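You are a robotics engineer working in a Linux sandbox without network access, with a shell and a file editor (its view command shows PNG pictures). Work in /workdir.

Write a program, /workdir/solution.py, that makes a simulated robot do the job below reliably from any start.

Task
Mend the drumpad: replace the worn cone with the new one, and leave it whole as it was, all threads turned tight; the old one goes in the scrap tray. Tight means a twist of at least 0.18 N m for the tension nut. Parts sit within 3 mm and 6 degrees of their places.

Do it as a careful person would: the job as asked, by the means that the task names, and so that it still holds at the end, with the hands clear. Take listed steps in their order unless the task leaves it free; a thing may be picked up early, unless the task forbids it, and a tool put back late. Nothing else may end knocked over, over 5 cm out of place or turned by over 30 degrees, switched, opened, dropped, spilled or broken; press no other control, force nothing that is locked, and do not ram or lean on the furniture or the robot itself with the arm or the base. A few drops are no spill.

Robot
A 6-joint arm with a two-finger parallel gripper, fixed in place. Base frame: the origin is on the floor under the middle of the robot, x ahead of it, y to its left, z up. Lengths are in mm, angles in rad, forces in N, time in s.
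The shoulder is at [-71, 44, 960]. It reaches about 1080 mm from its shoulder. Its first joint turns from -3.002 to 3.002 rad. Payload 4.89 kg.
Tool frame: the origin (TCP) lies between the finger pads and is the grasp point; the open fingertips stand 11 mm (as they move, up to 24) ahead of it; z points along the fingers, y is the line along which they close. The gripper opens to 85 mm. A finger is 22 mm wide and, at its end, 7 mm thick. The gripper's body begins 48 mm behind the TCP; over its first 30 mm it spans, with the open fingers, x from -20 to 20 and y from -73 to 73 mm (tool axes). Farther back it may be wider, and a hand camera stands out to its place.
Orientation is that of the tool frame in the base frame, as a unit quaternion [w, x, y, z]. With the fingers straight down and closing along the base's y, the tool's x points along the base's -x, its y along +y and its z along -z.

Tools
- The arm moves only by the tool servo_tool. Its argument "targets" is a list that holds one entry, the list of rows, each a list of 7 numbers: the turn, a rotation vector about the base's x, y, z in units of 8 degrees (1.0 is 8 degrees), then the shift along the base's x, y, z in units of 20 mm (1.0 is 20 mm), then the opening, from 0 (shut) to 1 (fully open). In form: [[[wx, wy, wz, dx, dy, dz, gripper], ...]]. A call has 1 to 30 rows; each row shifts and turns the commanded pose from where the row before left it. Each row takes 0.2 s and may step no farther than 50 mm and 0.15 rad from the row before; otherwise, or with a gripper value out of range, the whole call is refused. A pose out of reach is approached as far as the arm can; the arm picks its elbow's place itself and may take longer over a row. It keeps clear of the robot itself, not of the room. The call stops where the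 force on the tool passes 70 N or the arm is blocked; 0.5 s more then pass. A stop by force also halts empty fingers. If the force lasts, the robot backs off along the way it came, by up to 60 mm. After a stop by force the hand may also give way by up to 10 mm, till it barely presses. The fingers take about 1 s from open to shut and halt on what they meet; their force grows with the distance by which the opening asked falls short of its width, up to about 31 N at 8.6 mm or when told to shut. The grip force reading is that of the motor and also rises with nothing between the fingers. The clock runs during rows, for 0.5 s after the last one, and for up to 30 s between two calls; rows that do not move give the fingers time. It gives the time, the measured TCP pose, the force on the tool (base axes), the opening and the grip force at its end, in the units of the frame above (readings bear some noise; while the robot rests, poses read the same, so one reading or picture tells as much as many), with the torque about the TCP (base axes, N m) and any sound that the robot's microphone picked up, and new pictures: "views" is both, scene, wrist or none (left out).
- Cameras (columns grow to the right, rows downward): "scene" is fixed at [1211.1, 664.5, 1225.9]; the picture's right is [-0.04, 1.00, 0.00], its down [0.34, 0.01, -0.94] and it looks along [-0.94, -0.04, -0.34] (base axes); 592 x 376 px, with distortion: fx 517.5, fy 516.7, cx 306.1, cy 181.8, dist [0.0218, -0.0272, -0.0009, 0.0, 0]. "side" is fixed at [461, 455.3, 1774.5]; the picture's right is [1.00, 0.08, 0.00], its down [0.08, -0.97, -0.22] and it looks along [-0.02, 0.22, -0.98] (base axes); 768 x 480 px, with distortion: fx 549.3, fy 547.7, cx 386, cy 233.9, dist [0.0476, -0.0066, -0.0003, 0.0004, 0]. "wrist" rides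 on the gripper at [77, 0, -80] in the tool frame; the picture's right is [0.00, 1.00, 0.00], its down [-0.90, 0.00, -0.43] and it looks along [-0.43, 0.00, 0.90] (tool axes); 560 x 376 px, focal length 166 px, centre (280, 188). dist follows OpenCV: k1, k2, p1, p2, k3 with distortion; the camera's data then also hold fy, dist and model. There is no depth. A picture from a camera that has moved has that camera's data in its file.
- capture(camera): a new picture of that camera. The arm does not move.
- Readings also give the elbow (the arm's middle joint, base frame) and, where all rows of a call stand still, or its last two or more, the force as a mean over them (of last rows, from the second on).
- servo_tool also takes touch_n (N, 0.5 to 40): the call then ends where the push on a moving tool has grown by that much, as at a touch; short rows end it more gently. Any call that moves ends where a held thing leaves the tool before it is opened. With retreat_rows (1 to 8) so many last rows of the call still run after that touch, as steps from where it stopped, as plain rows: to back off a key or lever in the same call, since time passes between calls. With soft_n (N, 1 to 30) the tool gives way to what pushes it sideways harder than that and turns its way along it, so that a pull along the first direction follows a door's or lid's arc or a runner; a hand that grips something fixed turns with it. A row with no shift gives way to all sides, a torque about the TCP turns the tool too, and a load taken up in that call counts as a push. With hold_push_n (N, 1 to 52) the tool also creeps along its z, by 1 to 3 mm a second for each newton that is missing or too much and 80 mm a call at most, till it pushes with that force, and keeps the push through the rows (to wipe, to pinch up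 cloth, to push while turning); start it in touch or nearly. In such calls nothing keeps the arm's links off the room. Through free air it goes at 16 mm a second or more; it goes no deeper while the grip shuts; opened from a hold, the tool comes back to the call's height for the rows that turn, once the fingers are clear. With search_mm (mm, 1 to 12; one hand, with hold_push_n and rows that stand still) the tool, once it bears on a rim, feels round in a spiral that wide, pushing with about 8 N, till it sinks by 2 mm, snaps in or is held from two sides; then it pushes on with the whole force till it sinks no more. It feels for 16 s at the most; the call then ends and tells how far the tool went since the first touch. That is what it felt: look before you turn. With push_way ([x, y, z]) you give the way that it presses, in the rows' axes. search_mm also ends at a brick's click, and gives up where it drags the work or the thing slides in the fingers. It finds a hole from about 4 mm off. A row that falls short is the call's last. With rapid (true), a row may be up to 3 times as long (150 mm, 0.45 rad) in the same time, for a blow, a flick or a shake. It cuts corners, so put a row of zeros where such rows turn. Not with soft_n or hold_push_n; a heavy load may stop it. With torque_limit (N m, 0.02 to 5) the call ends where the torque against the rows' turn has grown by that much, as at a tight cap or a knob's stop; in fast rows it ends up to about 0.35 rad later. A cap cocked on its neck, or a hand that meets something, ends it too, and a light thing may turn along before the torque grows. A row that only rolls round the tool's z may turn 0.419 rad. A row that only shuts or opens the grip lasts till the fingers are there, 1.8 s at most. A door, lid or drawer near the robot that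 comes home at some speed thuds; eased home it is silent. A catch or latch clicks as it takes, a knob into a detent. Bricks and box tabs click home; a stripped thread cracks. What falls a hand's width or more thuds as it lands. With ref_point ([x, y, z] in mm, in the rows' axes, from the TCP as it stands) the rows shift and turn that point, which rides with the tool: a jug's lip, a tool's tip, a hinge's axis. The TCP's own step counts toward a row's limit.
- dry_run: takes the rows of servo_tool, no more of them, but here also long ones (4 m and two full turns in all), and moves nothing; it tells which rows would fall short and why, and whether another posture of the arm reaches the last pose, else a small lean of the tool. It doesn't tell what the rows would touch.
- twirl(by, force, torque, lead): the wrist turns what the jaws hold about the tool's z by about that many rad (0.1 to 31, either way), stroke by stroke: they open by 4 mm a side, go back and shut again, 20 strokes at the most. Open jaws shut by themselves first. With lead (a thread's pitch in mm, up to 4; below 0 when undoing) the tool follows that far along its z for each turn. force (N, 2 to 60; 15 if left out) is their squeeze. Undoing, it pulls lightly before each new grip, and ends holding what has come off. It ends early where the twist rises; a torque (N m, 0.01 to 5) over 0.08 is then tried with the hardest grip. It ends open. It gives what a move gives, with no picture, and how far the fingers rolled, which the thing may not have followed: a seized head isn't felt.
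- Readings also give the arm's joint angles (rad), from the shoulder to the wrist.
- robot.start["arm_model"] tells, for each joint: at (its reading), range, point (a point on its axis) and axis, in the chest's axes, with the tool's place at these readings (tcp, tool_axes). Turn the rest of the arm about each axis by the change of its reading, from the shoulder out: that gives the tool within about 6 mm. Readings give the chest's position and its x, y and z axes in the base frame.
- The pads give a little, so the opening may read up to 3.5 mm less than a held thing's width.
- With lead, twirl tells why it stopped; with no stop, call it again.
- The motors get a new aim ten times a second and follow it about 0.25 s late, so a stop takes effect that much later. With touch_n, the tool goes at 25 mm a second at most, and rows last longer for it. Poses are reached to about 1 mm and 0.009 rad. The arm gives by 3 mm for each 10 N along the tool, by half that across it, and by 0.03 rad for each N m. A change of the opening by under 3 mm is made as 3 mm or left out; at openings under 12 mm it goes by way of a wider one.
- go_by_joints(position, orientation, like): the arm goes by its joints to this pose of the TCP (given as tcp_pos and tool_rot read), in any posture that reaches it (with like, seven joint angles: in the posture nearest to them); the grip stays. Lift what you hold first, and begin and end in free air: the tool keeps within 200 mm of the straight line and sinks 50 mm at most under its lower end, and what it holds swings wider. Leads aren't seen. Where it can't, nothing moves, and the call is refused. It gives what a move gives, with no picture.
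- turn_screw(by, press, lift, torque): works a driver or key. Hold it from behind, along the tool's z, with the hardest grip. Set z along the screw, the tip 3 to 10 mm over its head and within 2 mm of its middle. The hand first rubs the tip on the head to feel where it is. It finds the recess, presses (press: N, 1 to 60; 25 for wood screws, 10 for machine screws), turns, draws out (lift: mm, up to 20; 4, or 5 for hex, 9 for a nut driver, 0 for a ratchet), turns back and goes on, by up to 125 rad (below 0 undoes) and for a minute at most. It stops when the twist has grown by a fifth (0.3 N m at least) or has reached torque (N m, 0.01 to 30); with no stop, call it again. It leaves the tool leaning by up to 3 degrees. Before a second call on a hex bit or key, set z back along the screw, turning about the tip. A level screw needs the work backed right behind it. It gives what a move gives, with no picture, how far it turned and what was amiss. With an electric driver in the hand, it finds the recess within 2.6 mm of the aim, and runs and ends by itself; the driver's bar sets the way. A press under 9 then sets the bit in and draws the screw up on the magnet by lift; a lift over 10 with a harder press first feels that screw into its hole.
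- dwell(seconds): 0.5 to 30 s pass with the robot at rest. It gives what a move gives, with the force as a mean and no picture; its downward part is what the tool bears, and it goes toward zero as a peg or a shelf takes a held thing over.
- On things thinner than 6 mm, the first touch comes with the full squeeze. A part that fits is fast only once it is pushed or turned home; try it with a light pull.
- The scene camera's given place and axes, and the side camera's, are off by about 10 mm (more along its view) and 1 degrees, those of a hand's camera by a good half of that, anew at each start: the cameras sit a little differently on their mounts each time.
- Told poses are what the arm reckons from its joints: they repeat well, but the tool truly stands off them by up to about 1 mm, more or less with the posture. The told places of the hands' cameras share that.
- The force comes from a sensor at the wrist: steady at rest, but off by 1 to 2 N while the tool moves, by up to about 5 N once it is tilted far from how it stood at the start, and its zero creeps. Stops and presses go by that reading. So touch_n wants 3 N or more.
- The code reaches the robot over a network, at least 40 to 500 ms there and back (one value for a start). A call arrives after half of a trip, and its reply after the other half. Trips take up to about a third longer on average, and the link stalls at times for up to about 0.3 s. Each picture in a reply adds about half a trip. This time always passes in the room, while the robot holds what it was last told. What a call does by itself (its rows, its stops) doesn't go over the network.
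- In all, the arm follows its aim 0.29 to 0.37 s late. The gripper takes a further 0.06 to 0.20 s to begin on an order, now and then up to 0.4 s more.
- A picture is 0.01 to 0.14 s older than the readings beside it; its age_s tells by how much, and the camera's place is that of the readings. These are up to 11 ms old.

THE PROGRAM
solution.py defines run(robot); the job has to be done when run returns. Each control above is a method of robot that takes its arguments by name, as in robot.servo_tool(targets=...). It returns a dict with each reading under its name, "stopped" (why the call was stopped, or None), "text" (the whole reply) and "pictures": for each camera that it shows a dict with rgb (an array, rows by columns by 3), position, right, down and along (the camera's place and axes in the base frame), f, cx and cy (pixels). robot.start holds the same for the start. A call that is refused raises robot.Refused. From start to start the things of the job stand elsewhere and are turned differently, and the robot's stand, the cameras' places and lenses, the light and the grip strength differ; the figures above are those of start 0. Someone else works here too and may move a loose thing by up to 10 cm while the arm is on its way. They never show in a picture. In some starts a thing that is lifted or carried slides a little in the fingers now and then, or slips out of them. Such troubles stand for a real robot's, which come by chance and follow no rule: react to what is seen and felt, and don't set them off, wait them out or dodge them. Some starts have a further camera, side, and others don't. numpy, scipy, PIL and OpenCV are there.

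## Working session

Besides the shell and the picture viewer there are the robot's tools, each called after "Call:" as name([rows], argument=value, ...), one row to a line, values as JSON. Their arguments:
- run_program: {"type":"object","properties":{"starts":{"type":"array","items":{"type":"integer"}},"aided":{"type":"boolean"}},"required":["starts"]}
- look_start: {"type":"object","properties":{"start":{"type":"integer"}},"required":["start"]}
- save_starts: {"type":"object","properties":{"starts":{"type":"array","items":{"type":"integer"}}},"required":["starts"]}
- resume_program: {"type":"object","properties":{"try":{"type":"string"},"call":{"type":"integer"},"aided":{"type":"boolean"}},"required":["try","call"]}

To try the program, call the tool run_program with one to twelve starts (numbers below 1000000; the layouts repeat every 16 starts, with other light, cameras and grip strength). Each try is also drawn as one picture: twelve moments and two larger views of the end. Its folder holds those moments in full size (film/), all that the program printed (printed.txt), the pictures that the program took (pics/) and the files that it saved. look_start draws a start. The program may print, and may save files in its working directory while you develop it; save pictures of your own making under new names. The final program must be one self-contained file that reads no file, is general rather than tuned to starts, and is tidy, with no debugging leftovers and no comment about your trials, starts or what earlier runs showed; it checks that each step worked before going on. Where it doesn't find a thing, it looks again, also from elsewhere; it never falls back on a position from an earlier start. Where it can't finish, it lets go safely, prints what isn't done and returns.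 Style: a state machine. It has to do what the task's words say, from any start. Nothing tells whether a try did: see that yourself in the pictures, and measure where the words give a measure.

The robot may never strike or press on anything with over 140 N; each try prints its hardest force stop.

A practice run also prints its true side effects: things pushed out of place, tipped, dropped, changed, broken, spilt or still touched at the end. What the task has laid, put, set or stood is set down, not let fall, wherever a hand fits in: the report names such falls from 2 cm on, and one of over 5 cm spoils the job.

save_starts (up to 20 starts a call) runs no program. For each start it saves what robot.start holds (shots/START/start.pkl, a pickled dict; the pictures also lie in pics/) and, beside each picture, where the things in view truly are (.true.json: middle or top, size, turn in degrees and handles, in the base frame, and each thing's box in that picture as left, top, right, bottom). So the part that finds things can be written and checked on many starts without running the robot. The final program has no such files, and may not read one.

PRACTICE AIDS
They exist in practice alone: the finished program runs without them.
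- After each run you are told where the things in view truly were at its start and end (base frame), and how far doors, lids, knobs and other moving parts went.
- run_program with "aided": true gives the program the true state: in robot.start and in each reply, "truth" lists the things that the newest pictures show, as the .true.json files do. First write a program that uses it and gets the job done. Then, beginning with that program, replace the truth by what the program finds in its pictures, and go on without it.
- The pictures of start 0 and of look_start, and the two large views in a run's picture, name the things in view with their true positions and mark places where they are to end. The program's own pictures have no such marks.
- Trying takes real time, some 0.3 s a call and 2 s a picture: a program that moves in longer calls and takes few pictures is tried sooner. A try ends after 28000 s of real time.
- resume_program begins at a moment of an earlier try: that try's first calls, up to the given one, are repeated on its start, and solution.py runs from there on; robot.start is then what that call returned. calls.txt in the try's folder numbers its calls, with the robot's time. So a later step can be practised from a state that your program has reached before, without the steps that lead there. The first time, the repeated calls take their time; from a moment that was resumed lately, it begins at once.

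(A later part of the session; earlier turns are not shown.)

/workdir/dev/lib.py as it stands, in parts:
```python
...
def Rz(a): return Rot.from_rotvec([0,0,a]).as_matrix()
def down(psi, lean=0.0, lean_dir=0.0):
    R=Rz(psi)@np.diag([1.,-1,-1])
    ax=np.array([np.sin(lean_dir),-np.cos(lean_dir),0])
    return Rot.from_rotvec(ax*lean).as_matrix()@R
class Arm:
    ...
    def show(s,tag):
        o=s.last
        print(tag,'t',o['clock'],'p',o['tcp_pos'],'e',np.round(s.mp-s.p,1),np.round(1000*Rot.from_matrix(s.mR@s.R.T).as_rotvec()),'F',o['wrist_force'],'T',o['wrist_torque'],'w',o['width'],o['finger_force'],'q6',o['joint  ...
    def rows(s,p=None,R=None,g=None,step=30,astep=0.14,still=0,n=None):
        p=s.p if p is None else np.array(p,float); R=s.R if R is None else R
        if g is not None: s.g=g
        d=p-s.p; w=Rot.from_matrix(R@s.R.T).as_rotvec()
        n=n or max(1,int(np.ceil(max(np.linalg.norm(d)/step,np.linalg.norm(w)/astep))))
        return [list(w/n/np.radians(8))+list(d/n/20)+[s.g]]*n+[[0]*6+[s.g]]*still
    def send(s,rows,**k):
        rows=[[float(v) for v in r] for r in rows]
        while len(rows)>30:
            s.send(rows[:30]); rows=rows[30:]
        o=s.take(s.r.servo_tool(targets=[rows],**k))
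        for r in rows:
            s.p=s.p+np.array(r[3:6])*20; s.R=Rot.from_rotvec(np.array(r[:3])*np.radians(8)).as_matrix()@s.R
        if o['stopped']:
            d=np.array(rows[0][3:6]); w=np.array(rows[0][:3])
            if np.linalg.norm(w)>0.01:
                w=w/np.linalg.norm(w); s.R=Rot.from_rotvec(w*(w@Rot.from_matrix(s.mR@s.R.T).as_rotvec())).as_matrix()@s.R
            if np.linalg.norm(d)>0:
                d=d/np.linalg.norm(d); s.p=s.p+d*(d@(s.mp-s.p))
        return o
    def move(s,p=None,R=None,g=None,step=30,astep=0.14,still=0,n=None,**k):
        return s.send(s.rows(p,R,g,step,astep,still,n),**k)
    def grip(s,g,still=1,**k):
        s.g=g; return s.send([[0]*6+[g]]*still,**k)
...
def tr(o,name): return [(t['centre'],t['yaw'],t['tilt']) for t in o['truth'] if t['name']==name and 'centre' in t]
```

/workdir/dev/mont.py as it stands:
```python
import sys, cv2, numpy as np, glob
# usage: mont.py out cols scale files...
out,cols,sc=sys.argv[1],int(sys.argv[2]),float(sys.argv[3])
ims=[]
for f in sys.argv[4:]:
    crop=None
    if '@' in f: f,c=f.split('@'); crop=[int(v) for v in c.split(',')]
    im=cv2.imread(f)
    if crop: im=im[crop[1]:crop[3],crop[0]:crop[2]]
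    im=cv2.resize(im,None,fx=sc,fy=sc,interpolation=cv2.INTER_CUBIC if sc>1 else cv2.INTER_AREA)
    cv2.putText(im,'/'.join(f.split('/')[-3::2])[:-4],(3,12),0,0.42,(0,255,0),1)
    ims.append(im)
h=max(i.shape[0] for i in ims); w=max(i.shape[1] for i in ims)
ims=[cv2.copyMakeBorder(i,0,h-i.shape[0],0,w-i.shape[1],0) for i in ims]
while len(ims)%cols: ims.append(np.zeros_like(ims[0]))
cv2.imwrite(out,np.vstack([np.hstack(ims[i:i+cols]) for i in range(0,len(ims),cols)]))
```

```bash
cd /workdir; head -110 runs/004_start5/printed.txt | cut -c1-190
```

```text
m t 2.1 p [258.8, 610.8, 999.9] e [ 0.2 -0.1 -0.1] [-3.  3.  0.] F [-0.5, 0.6, 0.4] T [-0.1, -0.09, 0.01] w 51.3 0.0 q6 0.258  
m t 3.7 p [259.2, 611.0, 899.9] e [ 0.6  0.1 -0.1] [-3.  3.  0.] F [-0.3, 0.4, -0.2] T [-0.07, -0.04, 0.02] w 51.3 0.1 q6 0.26  
still t 4.6 p [259.2, 611.0, 900.2] e [0.6 0.1 0.2] [-1.  2.  0.] F [-0.4, 0.4, 0.0] T [-0.06, -0.06, 0.02] w 51.3 0.0 q6 0.26  
still t 5.5 p [259.2, 611.0, 900.1] e [0.6 0.1 0.1] [-1.  2.  0.] F [-0.5, 0.4, -0.1] T [-0.05, -0.07, 0.02] w 51.3 0.2 q6 0.26  
still t 6.5 p [259.2, 611.0, 900.1] e [0.6 0.1 0.1] [-1.  2.  0.] F [-0.4, 0.4, 0.0] T [-0.06, -0.06, 0.02] w 51.3 0.1 q6 0.26  
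x t 7.4 p [259.2, 611.0, 900.1] e [0.3 0.1 0.1] [-1.  2.  0.] F [-0.3, 0.5, -0.2] T [-0.07, -0.04, 0.02] w 51.3 0.1 q6 0.26  
x t 8.4 p [259.2, 611.0, 900.1] e [0.1 0.1 0.1] [-1.  2.  0.] F [-0.4, 0.5, -0.2] T [-0.07, -0.06, 0.01] w 51.3 0.1 q6 0.26  
x t 9.3 p [260.2, 610.7, 900.0] e [ 0.8 -0.2 -0. ] [-1.  2.  0.] F [-0.7, 0.5, 0.1] T [-0.08, -0.09, 0.02] w 51.3 0.0 q6 0.258  
x t 10.3 p [260.2, 610.7, 900.0] e [ 0.6 -0.2 -0. ] [-1.  2.  0.] F [-0.7, 0.3, 0.1] T [-0.05, -0.09, 0.02] w 51.3 0.1 q6 0.258  
x t 11.2 p [260.2, 610.7, 900.0] e [ 0.3 -0.2 -0. ] [-1.  2.  0.] F [-0.7, 0.4, 0.3] T [-0.06, -0.09, 0.02] w 51.3 0.0 q6 0.258  
x t 12.2 p [260.2, 610.7, 900.0] e [ 0.1 -0.2 -0. ] [-1.  2.  0.] F [-0.5, 0.2, 0.2] T [-0.03, -0.07, 0.02] w 51.3 0.1 q6 0.258  
x t 13.1 p [260.2, 610.7, 900.0] e [-0.2 -0.2 -0. ] [-1.  2.  0.] F [-0.5, 0.4, 0.2] T [-0.07, -0.06, 0.02] w 51.3 0.0 q6 0.258  
x t 14.0 p [261.3, 610.9, 900.1] e [ 0.7 -0.   0.1] [-1.  2.  0.] F [-0.6, 0.3, 0.0] T [-0.06, -0.08, 0.03] w 51.3 0.0 q6 0.257  
z t 15.0 p [261.2, 610.9, 900.1] e [ 0.6 -0.   0.3] [-1.  2.  0.] F [-0.6, 0.3, 0.0] T [-0.06, -0.08, 0.02] w 51.3 0.0 q6 0.257  
z t 15.9 p [261.2, 610.9, 900.1] e [ 0.6 -0.   0.6] [-1.  2.  0.] F [-0.5, 0.3, 0.2] T [-0.04, -0.06, 0.03] w 51.3 0.1 q6 0.257  
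z t 16.9 p [261.3, 610.8, 899.0] e [ 0.7 -0.1 -0.3] [-3.  3.  0.] F [-0.8, 0.5, 0.3] T [-0.08, -0.11, 0.02] w 51.3 0.0 q6 0.257  
z t 17.8 p [261.3, 610.8, 899.0] e [ 0.7 -0.1 -0. ] [-1.  2.  0.] F [-0.7, 0.8, 0.1] T [-0.13, -0.1, 0.02] w 51.3 0.0 q6 0.257  
z t 18.7 p [261.3, 610.8, 899.0] e [ 0.7 -0.1  0.2] [-1.  2.  0.] F [-0.6, 0.5, 0.1] T [-0.08, -0.08, 0.03] w 51.3 0.1 q6 0.257  
z t 19.7 p [261.3, 610.8, 899.0] e [ 0.7 -0.1  0.5] [-1.  2.  0.] F [-0.8, 0.4, 0.3] T [-0.07, -0.1, 0.02] w 51.3 0.0 q6 0.257  
z t 20.7 p [261.3, 610.8, 899.0] e [ 0.7 -0.1  0.7] [-1.  2.  0.] F [-0.7, 0.7, 0.5] T [-0.1, -0.09, 0.02] w 51.3 0.0 q6 0.257  
z t 21.6 p [261.1, 610.9, 898.0] e [ 0.5 -0.  -0. ] [-1.  2.  0.] F [-0.8, 0.6, 0.4] T [-0.1, -0.12, 0.01] w 51.3 0.1 q6 0.257  
y t 22.6 p [260.7, 630.6, 898.5] e [ 0.1 -0.3  0.5] [-3.  1.  0.] F [-0.1, 0.3, 0.2] T [-0.05, -0.02, 0.02] w 51.3 0.1 q6 0.272  
y- t 23.5 p [260.5, 611.1, 898.1] e [-0.1  0.2  0.1] [1. 3. 0.] F [-0.7, 0.8, 0.3] T [-0.11, -0.09, 0.02] w 51.3 0.2 q6 0.258  
y t 24.5 p [261.1, 630.7, 898.1] e [ 0.5 -0.2  0.1] [-3.  1.  0.] F [-0.6, -0.1, 0.4] T [0.02, -0.1, 0.01] w 51.3 0.1 q6 0.272  
y- t 25.6 p [261.1, 610.7, 898.0] e [ 0.5 -0.2 -0. ] [-1.  2.  0.] F [-0.3, 0.7, -0.4] T [-0.1, -0.03, 0.02] w 51.3 0.0 q6 0.257  
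y t 26.6 p [261.3, 630.7, 897.9] e [ 0.7 -0.2 -0.1] [-3.  1.  0.] F [-0.4, 0.2, -0.3] T [-0.02, -0.06, 0.0] w 51.3 0.0 q6 0.272  
y- t 27.9 p [260.3, 610.7, 898.3] e [-0.3 -0.2  0.3] [-1.  2.  0.] F [-0.1, 0.7, -0.1] T [-0.1, 0.0, 0.01] w 51.3 0.0 q6 0.258  
y t 28.8 p [260.8, 630.3, 898.3] e [ 0.2 -0.6  0.3] [-3.  1.  0.] F [-0.6, 0.1, -0.3] T [-0.02, -0.09, 0.02] w 51.3 0.1 q6 0.272  
y- t 30.4 p [260.4, 610.7, 898.3] e [-0.2 -0.2  0.3] [-1.  2.  0.] F [-0.9, 0.1, 0.1] T [-0.02, -0.11, 0.01] w 51.3 0.1 q6 0.257  
above t 31.9 p [268.0, 620.3, 900.6] e [-0.1 -0.1  0.6] [-1.  2.  0.] F [-1.1, 0.3, 0.2] T [-0.05, -0.17, 0.01] w 38.3 0.1 q6 0.255  
rolled t 34.0 p [268.4, 620.2, 900.5] e [ 0.3 -0.2  0.5] [ 0.  3. -1.] F [-1.2, 0.2, -0.2] T [-0.03, -0.19, 0.02] w 38.3 0.1 q6 2.901  
at t 35.2 p [268.3, 620.4, 843.6] e [ 0.2 -0.  -0.4] [2. 1. 2.] F [-0.9, 0.6, 0.5] T [-0.09, -0.12, 0.01] w 38.3 0.1 q6 2.897  
shut t 36.7 p [268.2, 620.4, 844.7] e [ 0.1 -0.   0.7] [0. 3. 2.] F [-1.7, 1.7, 0.6] T [-0.09, 0.06, -0.03] w 26.1 31.8 q6 2.897  
creep t 37.7 p [268.2, 620.4, 844.7] e [ 0.1 -0.   0.7] [ 1.  6. -5.] F [-2.0, 0.2, 1.3] T [-0.04, -0.2, -0.01] w 26.1 31.8 q6 2.854  
creep t 38.8 p [268.1, 620.4, 844.6] e [-0.  -0.   0.6] [ 0.  3. -1.] F [-1.0, 0.1, 0.4] T [-0.02, 0.06, 0.02] w 26.1 32.0 q6 2.8  
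creep t 39.8 p [268.1, 620.4, 844.6] e [-0.  -0.   0.6] [ 0.  3. -4.] F [-0.5, 0.2, 0.8] T [0.0, -0.04, -0.01] w 26.1 31.6 q6 2.754  
creep t 40.7 p [268.1, 620.4, 844.7] e [-0.  -0.   0.7] [0. 3. 3.] F [-0.7, 0.4, 0.4] T [-0.06, -0.12, -0.01] w 26.1 31.7 q6 2.697  
creep t 41.6 p [268.1, 620.4, 844.7] e [-0.  -0.   0.7] [ 0.  3. -5.] F [-0.6, 0.2, 0.5] T [-0.04, -0.09, 0.01] w 26.1 31.8 q6 2.655  
creep t 42.6 p [268.1, 620.4, 844.7] e [-0.  -0.   0.7] [-0.  3.  0.] F [-0.4, 0.3, 0.2] T [-0.03, -0.06, -0.01] w 26.1 31.2 q6 2.599  
turned t 46.1 p [268.3, 620.3, 845.6] e [ 0.2 -0.1  1.6] [2. 1. 3.] F [-0.5, 0.3, 2.8] T [-0.11, -0.06, -0.02] w 26.1 32.0 q6 -2.902  
open t 47.5 p [268.0, 620.5, 844.6] e [-0.1  0.1  0.6] [ 2.  1. -3.] F [-0.4, 0.4, 0.3] T [-0.07, -0.06, 0.0] w 38.9 0.1 q6 -2.896  
back t 51.2 p [267.7, 620.4, 845.4] e [-0.4 -0.   0.5] [-1.  4. -5.] F [-0.8, 0.3, 0.3] T [-0.04, -0.11, 0.0] w 38.9 0.0 q6 2.902  
shut t 52.8 p [267.8, 620.4, 845.4] e [-0.3 -0.   0.5] [-1.  4. -4.] F [-0.1, -0.1, 0.5] T [-0.01, -0.11, -0.01] w 26.1 31.3 q6 2.901  
turned t 56.5 p [268.1, 620.2, 846.3] e [-0.  -0.2  1.4] [0. 4. 0.] F [-0.5, -0.1, 0.5] T [0.02, -0.11, -0.03] w 26.1 32.3 q6 -2.904  
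open t 57.9 p [268.1, 620.3, 845.3] e [-0.  -0.1  0.4] [0. 4. 0.] F [-0.5, 0.1, 0.0] T [-0.01, -0.06, 0.0] w 38.9 0.0 q6 -2.904  
back t 61.7 p [268.2, 620.1, 847.1] e [ 0.1 -0.3  1.3] [0. 3. 1.] F [-0.4, 0.3, 0.1] T [-0.04, -0.06, -0.01] w 38.9 0.0 q6 2.899  
shut t 63.0 p [268.0, 620.2, 847.2] e [-0.1 -0.2  1.4] [ 0.  3. -1.] F [-0.8, 0.4, 0.5] T [-0.03, -0.01, -0.01] w 25.5 31.0 q6 2.901  
turned t 66.8 p [267.7, 620.2, 848.0] e [-0.4 -0.2  2.2] [ 2.  1. -1.] F [-0.5, -0.2, 2.7] T [-0.04, -0.02, -0.03] w 25.5 31.3 q6 -2.901  
open t 68.1 p [267.8, 620.2, 847.2] e [-0.3 -0.2  1.4] [ 2.  1. -1.] F [-0.8, 0.4, -0.1] T [-0.03, -0.12, -0.01] w 38.3 0.0 q6 -2.901  
back t 71.9 p [268.4, 620.1, 848.5] e [ 0.3 -0.3  1.7] [-1.  4. -1.] F [-0.6, -0.1, 0.1] T [0.02, -0.09, 0.0] w 38.3 0.0 q6 2.901  
shut t 73.2 p [268.1, 620.2, 848.6] e [-0.  -0.2  1.8] [-1.  4. -1.] F [-2.1, 0.7, 0.6] T [-0.01, -0.07, 0.0] w 25.5 32.0 q6 2.899  
turned t 77.0 p [267.8, 620.4, 849.6] e [-0.3 -0.   2.8] [1. 3. 1.] F [-1.1, 0.0, 2.7] T [-0.08, -0.14, -0.03] w 25.5 31.5 q6 -2.901  
open t 78.1 p [268.2, 620.5, 848.7] e [0.1 0.1 1.9] [0. 4. 1.] F [-0.7, -0.1, 0.0] T [0.03, -0.11, 0.01] w 38.3 0.0 q6 -2.902  
back t 81.8 p [268.2, 620.1, 850.8] e [ 0.1 -0.3  3.1] [ 0.  3. -2.] F [-0.4, 0.5, 0.2] T [-0.06, -0.06, 0.0] w 38.3 0.1 q6 2.904  
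shut t 83.4 p [268.0, 620.2, 850.9] e [-0.1 -0.2  3.2] [0. 3. 1.] F [-1.2, 0.5, 0.1] T [-0.01, -0.03, 0.02] w 25.5 31.6 q6 2.904  
turned t 87.2 p [267.8, 620.3, 851.8] e [-0.3 -0.1  4.1] [0. 0. 4.] F [-1.1, -0.1, 2.3] T [-0.03, -0.07, -0.03] w 25.5 32.1 q6 -2.904  
open t 88.5 p [267.8, 620.4, 850.9] e [-0.3 -0.   3.2] [ 0.  0. -3.] F [-0.4, 0.6, -0.3] T [-0.06, -0.07, 0.01] w 38.3 0.1 q6 -2.897  
back t 92.3 p [268.3, 620.6, 852.3] e [0.2 0.2 3.7] [ 2.  1. -5.] F [-0.3, 0.3, 0.1] T [-0.03, -0.06, 0.01] w 38.3 0.1 q6 2.901  
shut t 93.7 p [268.2, 620.6, 852.2] e [0.1 0.2 3.6] [ 2.  1. -3.] F [-0.2, 0.5, -0.1] T [-0.06, -0.06, 0.01] w 25.2 31.5 q6 2.899  
turned t 97.4 p [268.0, 620.5, 853.3] e [-0.1  0.1  4.7] [2. 1. 4.] F [-0.5, 0.1, 2.7] T [-0.03, -0.04, -0.01] w 25.2 31.7 q6 -2.906  
pull t 99.0 p [268.0, 620.5, 853.3] e [-0.1  0.1  0. ] [1. 3. 2.] F [-0.1, -0.1, -0.3] T [0.0, -0.03, 0.05] w 25.2 31.9 q6 -2.904 stopped in row 5: the force on the tool changed by as much a
[([223.0, 788.0, 817.0], 45.0, 0), ([268.0, 620.0, 823.0], -120.0, 0), ([391.0, 743.0, 817.0], 45.0, 0)]
open t 101.6 p [268.0, 620.5, 853.3] e [-0.1  0.1  4.7] [2. 1. 2.] F [-0.3, 0.1, -0.2] T [0.0, -0.05, 0.02] w 38.0 0.1 q6 -2.902  
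back t 105.4 p [268.3, 620.6, 850.4] e [0.2 0.2 0.9] [-3.  0. -3.] F [-0.3, -0.1, -0.1] T [0.04, -0.05, 0.0] w 38.0 0.1 q6 2.904  
shut t 106.8 p [268.2, 620.6, 850.4] e [0.1 0.2 0.9] [-2.  3. -3.] F [-0.5, 0.0, -0.1] T [0.02, -0.04, 0.0] w 25.2 31.6 q6 2.902  
turned t 110.5 p [268.7, 620.5, 850.9] e [0.6 0.1 1.4] [-3.  3.  4.] F [-1.1, -0.5, 2.6] T [0.02, -0.09, 0.0] w 25.2 31.6 q6 -2.909  
pull t 112.4 p [268.5, 620.6, 856.2] e [0.4 0.2 0.7] [-3.  3.  2.] F [-0.4, -0.3, -0.9] T [0.05, -0.06, -0.02] w 25.2 31.5 q6 -2.904  
[([223.0, 788.0, 817.0], 45.0, 0), ([268.0, 620.0, 829.0], -147.0, 0), ([391.0, 743.0, 817.0], 45.0, 0)]
up t 114.1 p [268.4, 620.4, 896.2] e [ 0.3 -0.   0.7] [-3.  3.  2.] F [-0.1, 0.2, -1.4] T [-0.02, -0.03, -0.01] w 25.2 31.1 q6 -2.904  
down t 127.0 p [365.6, 562.2, 781.1] e [ 0.9  0.8 11.1] [ 3. -3. -4.] F [-1.9, -3.1, 24.4] T [-0.05, -0.03, 0.06] w 25.2 31.4 q6 0.08  
left t 131.1 p [364.3, 560.9, 899.9] e [-0.4 -0.5 -0.1] [-1.  2. -4.] F [-0.6, 0.6, -0.6] T [-0.07, -0.1, -0.01] w 51.3 0.0 q6 0.079  
[([223.0, 788.0, 817.0], 45.0, 0), ([366.0, 562.0, 757.0], 31.0, 0), ([391.0, 743.0, 817.0], 45.0, 0)]
above t 133.3 p [390.5, 743.1, 899.7] e [-0.1  0.2 -0.3] [-3.  3. -4.] F [0.0, 0.3, -0.1] T [-0.02, -0.03, 0.01] w 38.0 0.1 q6 0.204  
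rolled t 135.4 p [390.0, 742.3, 899.2] e [-0.6 -0.6 -0.8] [ 3.  2. -4.] F [0.0, -0.4, 0.3] T [0.06, -0.01, 0.01] w 38.0 0.0 q6 2.901  
at t 136.6 p [390.6, 742.8, 843.4] e [ 0.  -0.1 -0.6] [ 3.  2. -3.] F [-0.3, 0.6, 0.1] T [-0.07, -0.05, 0.02] w 38.0 0.1 q6 2.899  
shut t 138.0 p [390.5, 742.7, 843.3] e [-0.1 -0.2 -0.7] [ 3.  2. -3.] F [-1.2, 0.8, 0.9] T [-0.06, 0.16, 0.02] w 25.5 32.1 q6 2.899  
turned t 141.7 p [390.6, 742.7, 844.1] e [ 0.  -0.2  0.1] [ 3. -1.  5.] F [-0.7, -0.2, 2.3] T [0.0, -0.1, -0.01] w 25.5 31.8 q6 -2.908  
open t 142.9 p [390.3, 742.7, 843.1] e [-0.3 -0.2 -0.9] [ 2.  1. -1.] F [-0.7, 0.2, 0.1] T [-0.02, -0.1, 0.02] w 38.3 0.0 q6 -2.901  
back t 146.6 p [390.5, 742.9, 845.1] e [-0.1  0.   0.2] [-1.  4. -6.] F [-0.6, -0.1, -0.3] T [0.02, -0.09, 0.02] w 38.3 0.0 q6 2.904  
shut t 148.0 p [390.5, 742.9, 845.1] e [-0.1  0.   0.2] [-1.  2. -6.] F [-0.5, -0.2, -0.2] T [0.01, -0.12, 0.0] w 25.5 32.0 q6 2.904  
turned t 151.7 p [390.4, 742.7, 845.9] e [-0.2 -0.2  1. ] [-1.  2.  4.] F [-0.1, 0.3, 2.2] T [-0.06, -0.05, -0.01] w 25.5 31.5 q6 -2.909  
open t 153.1 p [390.1, 742.6, 845.1] e [-0.5 -0.3  0.2] [-1.  2. -3.] F [-0.1, 0.2, -0.2] T [-0.03, -0.02, 0.02] w 38.3 0.0 q6 -2.902  
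back t 156.8 p [390.4, 742.8, 846.2] e [-0.2 -0.1  0.4] [-1.  2. -6.] F [-0.1, 0.5, -0.6] T [-0.07, -0.02, 0.0] w 38.3 0.1 q6 2.902  
shut t 158.3 p [390.4, 742.8, 846.3] e [-0.2 -0.1  0.5] [-1.  2. -4.] F [0.1, 0.4, -0.3] T [-0.06, -0.02, 0.0] w 25.5 32.0 q6 2.901  
turned t 162.1 p [390.2, 742.8, 847.4] e [-0.4 -0.1  1.6] [-1.  2.  5.] F [-1.0, 0.5, 2.1] T [-0.1, -0.12, -0.02] w 25.5 31.5 q6 -2.909  
open t 163.4 p [390.3, 742.8, 846.4] e [-0.3 -0.1  0.6] [-1.  2. -2.] F [-0.8, 0.8, -0.1] T [-0.09, -0.13, 0.0] w 38.3 0.0 q6 -2.902  
back t 167.3 p [390.5, 742.8, 847.8] e [-0.1 -0.1  1. ] [-1.  2. -0.] F [-0.7, 0.3, 0.0] T [-0.04, -0.1, 0.01] w 38.3 0.0 q6 2.897  
shut t 168.6 p [390.5, 742.7, 847.9] e [-0.1 -0.2  1.1] [-1.  2. -2.] F [-0.3, 0.3, 0.2] T [-0.05, -0.12, 0.0] w 25.2 32.2 q6 2.899  
turned t 172.3 p [390.4, 742.8, 848.8] e [-0.2 -0.1  2. ] [-1.  2.  1.] F [-0.5, 0.5, 2.5] T [-0.1, -0.04, -0.02] w 25.2 31.8 q6 -2.902  
open t 173.7 p [390.3, 742.9, 847.9] e [-0.3  0.   1.1] [-1.  2.  1.] F [-0.8, 0.7, 0.6] T [-0.09, -0.12, -0.01] w 38.0 0.0 q6 -2.902  
back t 177.4 p [390.6, 742.8, 849.4] e [ 0.  -0.1  1.7] [-4.  2. -4.] F [0.1, 0.1, -0.2] T [-0.01, 0.02, 0.0] w 38.0 0.1 q6 2.906  
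shut t 178.8 p [390.5, 742.9, 849.5] e [-0.1  0.   1.8] [-1.  2. -4.] F [-0.2, 0.3, -0.1] T [0.0, 0.01, -0.03] w 25.2 31.6 q6 2.906  
turned t 182.6 p [390.4, 743.0, 850.7] e [-0.2  0.1  3. ] [-3.  3.  4.] F [-0.7, 0.5, 1.9] T [-0.13, -0.02, -0.03] w 25.2 31.9 q6 -2.909  
open t 183.9 p [390.4, 743.0, 849.6] e [-0.2  0.1  1.9] [-3.  3. -3.] F [-0.7, 0.5, -0.4] T [-0.08, -0.09, 0.02] w 38.0 0.1 q6 -2.902  
back t 187.7 p [390.1, 742.7, 851.0] e [-0.5 -0.2  2.4] [-3.  0. -4.] F [-0.4, 0.5, -0.1] T [-0.07, -0.05, 0.01] w 38.0 0.1 q6 2.902  
shut t 189.2 p [390.1, 742.8, 851.2] e [-0.5 -0.1  2.6] [-2. -1. -1.] F [-0.5, 0.5, -0.4] T [-0.06, -0.05, 0.01] w 25.2 32.3 q6 2.897  
turned t 193.2 p [390.4, 742.8, 851.8] e [-0.2 -0.1  3.2] [-3.  1.  4.] F [-0.3, 0.5, 2.4] T [-0.06, 0.0, -0.02] w 25.2 32.2 q6 -2.904  
pull t 194.8 p [390.4, 742.8, 851.8] e [-0.2 -0.1  0. ] [-3.  1.  2.] F [-0.3, 0.4, -0.8] T [-0.11, -0.02, 0.03] w 25.2 32.4 q6 -2.901 stopped in row 5: the force on the tool changed by as m
[([223.0, 788.0, 817.0], 45.0, 0), ([366.0, 562.0, 757.0], 31.0, 0), ([391.0, 743.0, 823.0], -119.0, 0)]
open t 197.3 p [390.4, 742.8, 851.8] e [-0.2 -0.1  3.2] [-3.  1.  2.] F [-0.1, 0.7, -0.3] T [-0.1, -0.02, 0.01] w 38.3 0.1 q6 -2.901  
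back t 201.0 p [390.4, 743.0, 850.2] e [-0.2  0.1  0.7] [-2.  3. -2.] F [-0.1, 0.5, -0.2] T [-0.06, -0.01, 0.02] w 38.3 0.1 q6 2.902  
shut t 202.4 p [390.5, 743.0, 850.3] e [-0.1  0.1  0.8] [-2.  3.  0.] F [0.2, 0.7, -0.2] T [-0.11, 0.0, 0.02] w 25.5 31.3 q6 2.901  
turned t 206.1 p [390.5, 743.2, 850.7] e [-0.1  0.3  1.2] [-1.  4.  4.] F [-0.4, 0.8, 0.1] T [-0.09, -0.09, 0.01] w 25.5 32.1 q6 -2.902  
pull t 208.1 p [390.6, 743.0, 856.3] e [0.  0.1 0.8] [-3.  3.  1.] F [-0.5, 1.1, -1.2] T [-0.15, -0.07, -0.01] w 25.5 32.1 q6 -2.901  
[([223.0, 788.0, 817.0], 45.0, 0), ([366.0, 562.0, 757.0], 31.0, 0), ([391.0, 743.0, 829.0], -147.0, 0)]
up t 209.7 p [390.3, 742.7, 896.3] e [-0.3 -0.2  0.8] [-3.  3.  1.] F [-0.2, 0.4, -0.7] T [-0.06, -0.04, -0.01] w 25.5 31.2 q6 -2.901  
down t 222.8 p [407.5, 605.1, 781.2] e [ 0.4  1.2 11.2] [ 3. -3.  0.] F [-4.8, -2.2, 23.7] T [-0.18, 0.01, 0.09] w 25.2 31.5 q6 0.072  
left t 226.7 p [407.3, 603.5, 900.1] e [ 0.2 -0.4  0.1] [ 3. -3.  0.] F [-0.4, 0.5, -0.4] T [-0.06, -0.07, 0.0] w 51.3 0.1 q6 0.07  
[([223.0, 788.0, 817.0], 45.0, 0), ([366.0, 562.0, 757.0], 31.0, 0), ([407.0, 605.0, 757.0], 33.0, 0)]
above t 230.2 p [224.4, 787.3, 900.3] e [ 1.1 -0.4  0.3] [1. 3. 0.] F [-0.1, 0.7, 0.1] T [-0.09, -0.02, 0.02] w 38.0 0.0 q6 0.412  
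```

```bash
cd /workdir; python3 - <<'E'
s=open('dev/lib.py').read()
s=s.replace("""            s.send(rows[:30]); rows=rows[30:]
""","""            o=s.send(rows[:30],**{a:b for a,b in k.items() if a!='views'}); rows=rows[30:]
            if o['stopped']: return o
""")
open('dev/lib.py','w').write(s)
E
cat > dev/e4.py <<'E'
def run(robot):
    a=Arm(robot)
    c=np.array([294.0,717.0]); yaw=np.radians(45)
    D=Rz(yaw)
    W=lambda x,y,z: np.array([c[0],c[1],0])+D@np.array([x,y,z])
    P=lambda r,d,z: W(r*np.cos(np.radians(d)),r*np.sin(np.radians(d)),z)
    R=down(yaw+np.pi)
    a.move(W(40,0,870),R,views='wrist'); a.show('v')
    a.move(W(-40,0,860),R,g=0); 
    a.move(W(-40,0,835),R); a.move(W(-40,0,815),step=1,touch_n=3); a.show('mesh')
    a.move(W(-40,0,870),R)
    a.move(W(140,-60,870),R);a.move(W(140,-60,775),R); a.move(W(140,-60,755),step=1,touch_n=3); a.show('table')
    a.move(W(140,-60,880),R)
    R=down(yaw+np.radians(270))
    a.move(P(83,180,880),R,g=0)
    a.move(P(83,180,850),R); a.move(P(83,180,830),step=1,touch_n=3); a.show('hooptop')
    a.move(P(83,180,860),R,g=0.3)
    a.move(P(83,180,835),R,views='wrist'); a.show('at')
    a.grip(0,views='wrist'); a.show('pinch hoop')
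    a.move(a.p+[0,0,10],step=2,views='wrist'); a.show('up10'); print(tr(a.last,'drum hoop'),tr(a.last,'mesh head'))
    a.move(a.p+[0,0,-10],step=2); a.show('down')
    a.grip(0.35); a.show('open')
    a.move(P(81,180,827),R,step=2,touch_n=4); a.show('at')
    a.grip(0,views='wrist'); a.show('pinch both')
    a.move(a.p+[0,0,10],step=2,views='wrist'); a.show('up10'); print(tr(a.last,'drum hoop'),tr(a.last,'mesh head'))
    a.move(a.p+[0,0,30],step=4,views='both'); a.show('up40'); print(tr(a.last,'drum hoop'),tr(a.last,'mesh head'))
E
cat dev/lib.py dev/e4.py > solution.py
```

```text
(no output)
```

Call:
resume_program(try="004_start5", call=155, aided=true)

```text
start 5: the program ran to its end; ended at 370 s after 22 calls; force stops 0; side effects: pad head is still touched; pad hoop is still touched; picture: runs/005_start5/film.png
truly, at the start (base frame, mm): new cone middle [105.0, 609.0, 758.0], turned 37.0 degrees; mesh head middle [294.0, 717.0, 800.0], turned 45.0 degrees; drum hoop middle [286.0, 725.0, 806.0], turned 45.0 degrees; tension nut middle [223.0, 788.0, 817.0], turned 45.0 degrees; tension nut middle [268.0, 620.0, 817.0], turned 45.0 degrees; tension nut middle [391.0, 743.0, 817.0], turned 45.0 degrees; scrap tray top [224.0, 548.0, 744.0], turned 139.0 degrees; scrap tray middle [224.0, 548.0, 755.0], turned 139.0 degrees; leaflet middle [96.0, 892.0, 873.0], turned 49.0 degrees
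truly, at the end (base frame, mm): new cone middle [105.0, 609.0, 758.0], turned 37.0 degrees; mesh head middle [294.0, 716.0, 838.0], turned 45.0 degrees; drum hoop middle [287.0, 725.0, 844.0], turned 45.0 degrees; tension nut middle [462.0, 634.0, 757.0], turned 24.0 degrees; tension nut middle [366.0, 562.0, 757.0], turned 31.0 degrees; tension nut middle [407.0, 605.0, 757.0], turned 33.0 degrees; worn cone middle [294.0, 717.0, 779.0], turned 45.0 degrees; scrap tray top [224.0, 548.0, 744.0], turned 139.0 degrees; scrap tray middle [224.0, 548.0, 755.0], turned 139.0 degrees; leaflet middle [96.0, 892.0, 873.0], turned 49.0 degrees
v t 324.8 p [323.0, 745.5, 871.0] e [0.7 0.2 1. ] [ 6.  7. -1.] F [-0.9, 0.2, 0.0] T [-0.02, -0.15, 0.01] w 85.3 0.1 q6 0.276  
mesh t 331.4 p [266.2, 688.1, 823.0] e [ 0.5 -0.6  0. ] [ 1.  3. -1.] F [-0.6, 0.1, 0.8] T [-0.02, -0.08, 0.03] w 0.0 21.7 q6 0.307 stopped in row 15: the force on the tool changed by as much as was ask 
table t 339.8 p [435.9, 773.3, 763.4] e [ 0.5 -0.3  0. ] [ 1.  3. -1.] F [-0.7, 0.3, 0.9] T [-0.01, -0.11, 0.02] w 0.0 25.9 q6 0.178 stopped in row 14: the force on the tool changed by as much as was ask 
hooptop t 348.9 p [235.0, 657.7, 839.5] e [-0.3 -0.6  0. ] [-0.  4. -0.] F [-0.5, 0.1, 0.4] T [-0.01, -0.07, 0.02] w 0.0 23.1 q6 -1.243 stopped in row 14: the force on the tool changed by as much as was ask 
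at t 351.4 p [235.1, 658.0, 835.0] e [-0.2 -0.3  0. ] [-0.  4. -0.] F [-0.6, 0.3, 0.5] T [-0.03, -0.09, 0.02] w 26.1 0.0 q6 -1.243  
pinch hoop t 353.0 p [235.0, 657.7, 834.4] e [-0.3 -0.6 -0.6] [-0.  4. -0.] F [-0.7, 0.0, 0.5] T [0.02, -0.09, 0.04] w 5.5 30.7 q6 -1.244  
up10 t 354.8 p [234.8, 658.3, 845.3] e [-0.5 -0.   0.3] [-4.  6. -3.] F [-0.5, 0.2, -1.7] T [-0.09, 0.0, 0.0] w 5.5 30.1 q6 -1.243  
[([286.0, 725.0, 813.0], 45.0, 3)] [([294.0, 717.0, 800.0], 45.0, 0)]
down t 356.6 p [234.8, 657.7, 835.7] e [-0.5 -0.6  0.7] [-0.  4. -3.] F [-0.6, -0.1, -0.4] T [0.03, -0.06, 0.0] w 5.5 30.3 q6 -1.243  
open t 358.0 p [234.8, 657.7, 834.5] e [-0.5 -0.6 -0.5] [-0.  4. -3.] F [-0.3, 0.2, 0.6] T [-0.03, -0.06, 0.01] w 29.9 0.1 q6 -1.243  
at t 359.7 p [236.9, 659.6, 826.7] e [ 0.2 -0.1 -0.3] [-0.  4. -3.] F [-0.3, 0.4, -0.1] T [-0.05, -0.06, 0.03] w 29.9 0.0 q6 -1.244  
pinch both t 365.5 p [236.5, 659.2, 826.6] e [-0.2 -0.5 -0.4] [ 2.  4. -3.] F [-0.4, 0.4, -0.7] T [-0.04, -0.1, 0.06] w 9.6 32.0 q6 -1.244  
up10 t 367.3 p [236.2, 659.1, 836.7] e [-0.5 -0.6 -0.3] [-3.  8. -0.] F [-0.4, 0.4, -1.8] T [-0.14, 0.02, 0.0] w 9.6 32.1 q6 -1.244  
[([287.0, 725.0, 814.0], 45.0, 1)] [([293.0, 716.0, 809.0], 45.0, 1)]
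up40 t 369.7 p [236.3, 659.3, 867.1] e [-0.4 -0.4  0.1] [-3.  8. -0.] F [-0.4, 0.0, -2.4] T [-0.11, 0.03, 0.0] w 9.6 31.9 q6 -1.244  
[([287.0, 725.0, 844.0], 45.0, 2)] [([294.0, 716.0, 838.0], 45.0, 2)]
```

```bash
cd /workdir; cat > dev/e5.py <<'E'
def run(robot):
    a=Arm(robot); a.g=0
    c=np.array([294.0,717.0]); yaw=np.radians(45)
    D=Rz(yaw)
    W=lambda x,y,z: np.array([c[0],c[1],0])+D@np.array([x,y,z])
    P=lambda r,d,z: W(r*np.cos(np.radians(d)),r*np.sin(np.radians(d)),z)
    R=a.R.copy()
    a.move(W(215-81,-40,867),step=20,views='wrist'); a.show('over'); print(tr(a.last,'drum hoop'),tr(a.last,'mesh head'))
    a.move(W(215-81,-40,790),step=10)
    a.move(W(215-81,-40,768),step=1,touch_n=3,views='wrist'); a.show('touch'); print(tr(a.last,'drum hoop'),tr(a.last,'mesh head'))
    a.grip(0.3,views='wrist'); a.show('open'); print(tr(a.last,'drum hoop'),tr(a.last,'mesh head'))
    a.move(a.p+[0,0,30],step=10)
    a.move(W(134,-40,880),views='wrist'); print(tr(a.last,'drum hoop'),tr(a.last,'mesh head'))
    R=down(yaw+np.pi)
    a.move(W(215+40,-40,850),R,g=1,views='wrist'); a.show('v'); print(tr(a.last,'drum hoop'),tr(a.last,'mesh head'))
    a.move(W(40,0,930),R,views='wrist'); a.show('v'); print(a.last['truth'])
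    a.move(W(40,0,850),R,views='wrist'); a.show('v')
    a.move(W(0,0,830),R,views='wrist'); a.show('v')
    a.move(W(0,0,790),R,g=0.7,step=5,touch_n=4,views='wrist'); a.show('v')
    for w in (40,36,34,31,28,25):
        a.grip(w/85,still=2); a.show('w%d'%w)
    a.move(a.p+[0,0,10],step=1,views='wrist'); a.show('up'); print(tr(a.last,'worn cone'))
    a.move(a.p+[0,0,60],step=10,views='wrist'); a.show('up'); print(tr(a.last,'worn cone'))
    a.move(W(40,0,860),views='wrist'); a.show('v')
E
cat dev/lib.py dev/e5.py > solution.py
```

```text
(no output)
```

Call:
resume_program(try="005_start5", call=177, aided=true)

```text
start 5: the program ran to its end; ended at 407 s after 20 calls; force stops 0; side effects: none; picture: runs/006_start5/film.png
truly, at the start (base frame, mm): new cone middle [105.0, 609.0, 758.0], turned 37.0 degrees; mesh head middle [294.0, 717.0, 800.0], turned 45.0 degrees; drum hoop middle [286.0, 725.0, 806.0], turned 45.0 degrees; tension nut middle [223.0, 788.0, 817.0], turned 45.0 degrees; tension nut middle [268.0, 620.0, 817.0], turned 45.0 degrees; tension nut middle [391.0, 743.0, 817.0], turned 45.0 degrees; scrap tray top [224.0, 548.0, 744.0], turned 139.0 degrees; scrap tray middle [224.0, 548.0, 755.0], turned 139.0 degrees; leaflet middle [96.0, 892.0, 873.0], turned 49.0 degrees
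truly, at the end (base frame, mm): new cone middle [105.0, 609.0, 758.0], turned 37.0 degrees; mesh head middle [475.0, 842.0, 748.0], turned 45.0 degrees; drum hoop middle [468.0, 851.0, 754.0], turned 45.0 degrees; tension nut middle [462.0, 634.0, 757.0], turned 24.0 degrees; tension nut middle [366.0, 562.0, 757.0], turned 31.0 degrees; tension nut middle [407.0, 605.0, 757.0], turned 33.0 degrees; worn cone middle [294.0, 717.0, 779.0], turned 45.0 degrees; scrap tray top [224.0, 548.0, 744.0], turned 139.0 degrees; scrap tray middle [224.0, 548.0, 755.0], turned 139.0 degrees; leaflet middle [96.0, 892.0, 873.0], turned 49.0 degrees
re': [366.0, 562.0, 757.0], 'size': [26.0, 26.0, 35.0], 'yaw': 31.0, 'tilt': 0, 'foot_top_z': [740.0, 775.0]}, {'name': 'tension nut', 'centre': [407.0, 605.0, 757.0], 'size': [26.0, 26.0, 35.0], 'yaw': 33.0, 'tilt': 0, 'foot_top_z': [740.0, 775.0]}, {'name': 'worn cone', 'centre': [294.0, 717.0, 779.0], 'size': [35.0, 35.0, 36.0], 'yaw': 45.0, 'tilt': 0, 'foot_top_z': [761.0, 797.0]}, {'name': 'scrap tray', 'top': [224.0, 548.0, 744.0], 'size': [94.0, 94.0], 'yaw': 139.0}, {'name': 'scrap tray', 'centre': [224.0, 548.0, 755.0], 'size': [100.0, 100.0, 30.0], 'yaw': 139.0, 'tilt': 0, 'foot_top_z': [740.0, 770.0]}, {'name': 'leaflet', 'centre': [96.0, 892.0, 873.0], 'size': [420.0, 193.0, 265.0], 'yaw': 49.0, 'tilt': 0, 'foot_top_z': [740.0, 1005.0]}]
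v t 389.1 p [276.7, 698.5, 866.0] e [-45.6 -46.8  16. ] [  1.   3. 839.] F [-0.3, 0.5, 0.0] T [-0.08, -0.06, 0.0] w 85.3 0.1 q6 -0.539  
v t 390.3 p [247.8, 670.0, 846.6] e [-46.2 -47.   16.6] [  2.   1. 839.] F [-0.7, 0.5, 0.2] T [-0.08, -0.09, 0.02] w 85.3 0.1 q6 -0.522  
v t 392.7 p [247.7, 670.0, 806.2] e [-46.3 -47.   16.2] [  1.   3. 839.] F [-0.4, 0.0, 0.3] T [0.0, -0.06, 0.02] w 60.0 0.0 q6 -0.522  
w40 t 394.5 p [247.7, 670.0, 806.2] e [-46.3 -47.   16.2] [  1.   3. 839.] F [-0.6, -0.1, 0.1] T [0.0, -0.1, 0.01] w 40.0 0.1 q6 -0.522  
w36 t 395.7 p [247.0, 670.0, 806.2] e [-47.  -47.   16.2] [  2.   5. 839.] F [-3.1, -0.2, 0.7] T [-0.05, -0.01, 0.06] w 36.5 1.3 q6 -0.522  
w34 t 396.8 p [245.8, 669.8, 806.5] e [-48.2 -47.2  16.5] [ -3.   3. 836.] F [-6.0, -3.0, 1.9] T [-0.16, 0.11, 0.14] w 34.5 3.2 q6 -0.517  
w31 t 398.0 p [245.1, 669.9, 806.5] e [-48.9 -47.1  16.5] [ -2.  10. 842.] F [-7.9, -2.7, 1.6] T [-0.12, 0.07, 0.15] w 32.8 4.2 q6 -0.522  
w28 t 399.3 p [243.7, 669.8, 806.9] e [-50.3 -47.2  16.9] [  4.  11. 842.] F [-12.4, -3.9, 4.5] T [-0.13, 0.2, 0.19] w 29.9 6.4 q6 -0.522  
w25 t 400.6 p [242.9, 669.8, 807.0] e [-51.1 -47.2  17. ] [  2.  16. 842.] F [-15.8, -2.7, 4.3] T [-0.11, 0.24, 0.2] w 27.3 7.9 q6 -0.522  
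up t 403.4 p [243.4, 668.1, 809.5] e [-50.6 -48.9   9.5] [-10.  14. 839.] F [-12.3, -4.8, -11.8] T [-0.19, -0.08, 0.2] w 26.4 5.5 q6 -0.518  
[([294.0, 717.0, 779.0], 45.0, 0)]
up t 405.4 p [248.5, 670.7, 875.6] e [-45.5 -46.3  15.6] [  0.  -0. 833.] F [-0.8, -0.5, -0.2] T [0.05, -0.12, -0.01] w 24.9 0.0 q6 -0.517  
[([294.0, 717.0, 779.0], 45.0, 0)]
v t 406.6 p [277.3, 698.3, 876.1] e [-45.  -47.   16.1] [ -1.   2. 833.] F [-0.1, -0.1, -0.1] T [0.0, -0.04, 0.0] w 24.9 0.0 q6 -0.536
```

```bash
cd /workdir; head -14 runs/006_start5/printed.txt | cut -c1-260; P=runs/006_start5/pics; ls $P | grep png | tr '\n' ' '
```

```text
over t 372.8 p [416.5, 783.3, 866.3] e [-0.5 -0.2 -0.7] [0. 0. 0.] F [-0.6, 0.3, -1.7] T [-0.13, -0.02, 0.01] w 9.6 31.7 q6 -1.368  
[([467.0, 849.0, 843.0], 45.0, 2)] [([474.0, 840.0, 837.0], 45.0, 2)]
touch t 379.0 p [417.1, 784.2, 776.9] e [0.1 0.7 0. ] [ 3. -3. -2.] F [-0.7, 0.5, -0.5] T [-0.09, -0.14, 0.02] w 9.6 31.9 q6 -1.368 stopped in row 16: the force on the tool changed by as much as was ask 
[([468.0, 850.0, 755.0], 45.0, 1)] [([475.0, 841.0, 750.0], 45.0, 1)]
open t 380.4 p [420.1, 786.2, 778.0] e [3.1 2.7 1.1] [-5.  4.  0.] F [10.2, 13.2, -1.0] T [-0.47, 0.29, 0.11] w 23.2 0.1 q6 -1.372  
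[([468.0, 851.0, 754.0], 45.0, 0)] [([475.0, 842.0, 748.0], 45.0, 0)]
[([468.0, 851.0, 754.0], 45.0, 0)] [([475.0, 842.0, 748.0], 45.0, 0)]
v t 385.2 p [456.8, 822.5, 865.9] e [-45.8 -46.5  15.9] [  2.   1. 836.] F [-0.6, 0.4, -0.1] T [-0.07, -0.08, 0.02] w 85.3 0.1 q6 -0.649  
[([468.0, 851.0, 754.0], 45.0, 0)] [([475.0, 842.0, 748.0], 45.0, 0)]
v t 387.7 p [276.6, 698.2, 945.8] e [-45.7 -47.1  15.8] [  3.  -1. 838.] F [-0.5, 0.5, 0.3] T [-0.08, -0.06, 0.0] w 85.3 0.1 q6 -0.539  
[{'name': 'new cone', 'centre': [105.0, 609.0, 758.0], 'size': [35.0, 35.0, 36.0], 'yaw': 37.0, 'tilt': 0, 'foot_top_z': [740.0, 775.0]}, {'name': 'mesh head', 'centre': [475.0, 842.0, 748.0], 'size': [171.0, 171.0, 17.0], 'yaw': 45.0, 'tilt': 0, 'foot_top_z':
v t 389.1 p [276.7, 698.5, 866.0] e [-45.6 -46.8  16. ] [  1.   3. 839.] F [-0.3, 0.5, 0.0] T [-0.08, -0.06, 0.0] w 85.3 0.1 q6 -0.539  
v t 390.3 p [247.8, 670.0, 846.6] e [-46.2 -47.   16.6] [  2.   1. 839.] F [-0.7, 0.5, 0.2] T [-0.08, -0.09, 0.02] w 85.3 0.1 q6 -0.522  
v t 392.7 p [247.7, 670.0, 806.2] e [-46.3 -47.   16.2] [  1.   3. 839.] F [-0.4, 0.0, 0.3] T [0.0, -0.06, 0.02] w 60.0 0.0 q6 -0.522  
219_scene.png 219_wrist.png 220_wrist.png 222_wrist.png 223_wrist.png 225_wrist.png 226_wrist.png 227_wrist.png 228_wrist.png 229_wrist.png 231_wrist.png 238_wrist.png 239_wrist.png 240_wrist.png 
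```

```bash
cd /workdir; P=runs/006_start5/pics; python3 dev/mont.py v/a.png 3 1.15 $P/220_wrist.png $P/222_wrist.png $P/223_wrist.png $P/225_wrist.png $P/226_wrist.png $P/227_wrist.png $P/228_wrist.png $P/229_wrist.png $P/240_wrist.png; ls runs/006_start5/film; python3 -c "
import cv2;print(cv2.imread('runs/006_start5/film.png').shape, cv2.imread('runs/006_start5/film/'+sorted(__import__('os').listdir('runs/006_start5/film'))[-1]).shape)"
```

```text
00_321s.png
01_321s.png
02_340s.png
03_340s.png
04_358s.png
05_358s.png
06_370s.png
07_370s.png
08_390s.png
09_390s.png
10_407s.png
11_407s.png
(1000, 1280, 3) (400, 640, 3)
```

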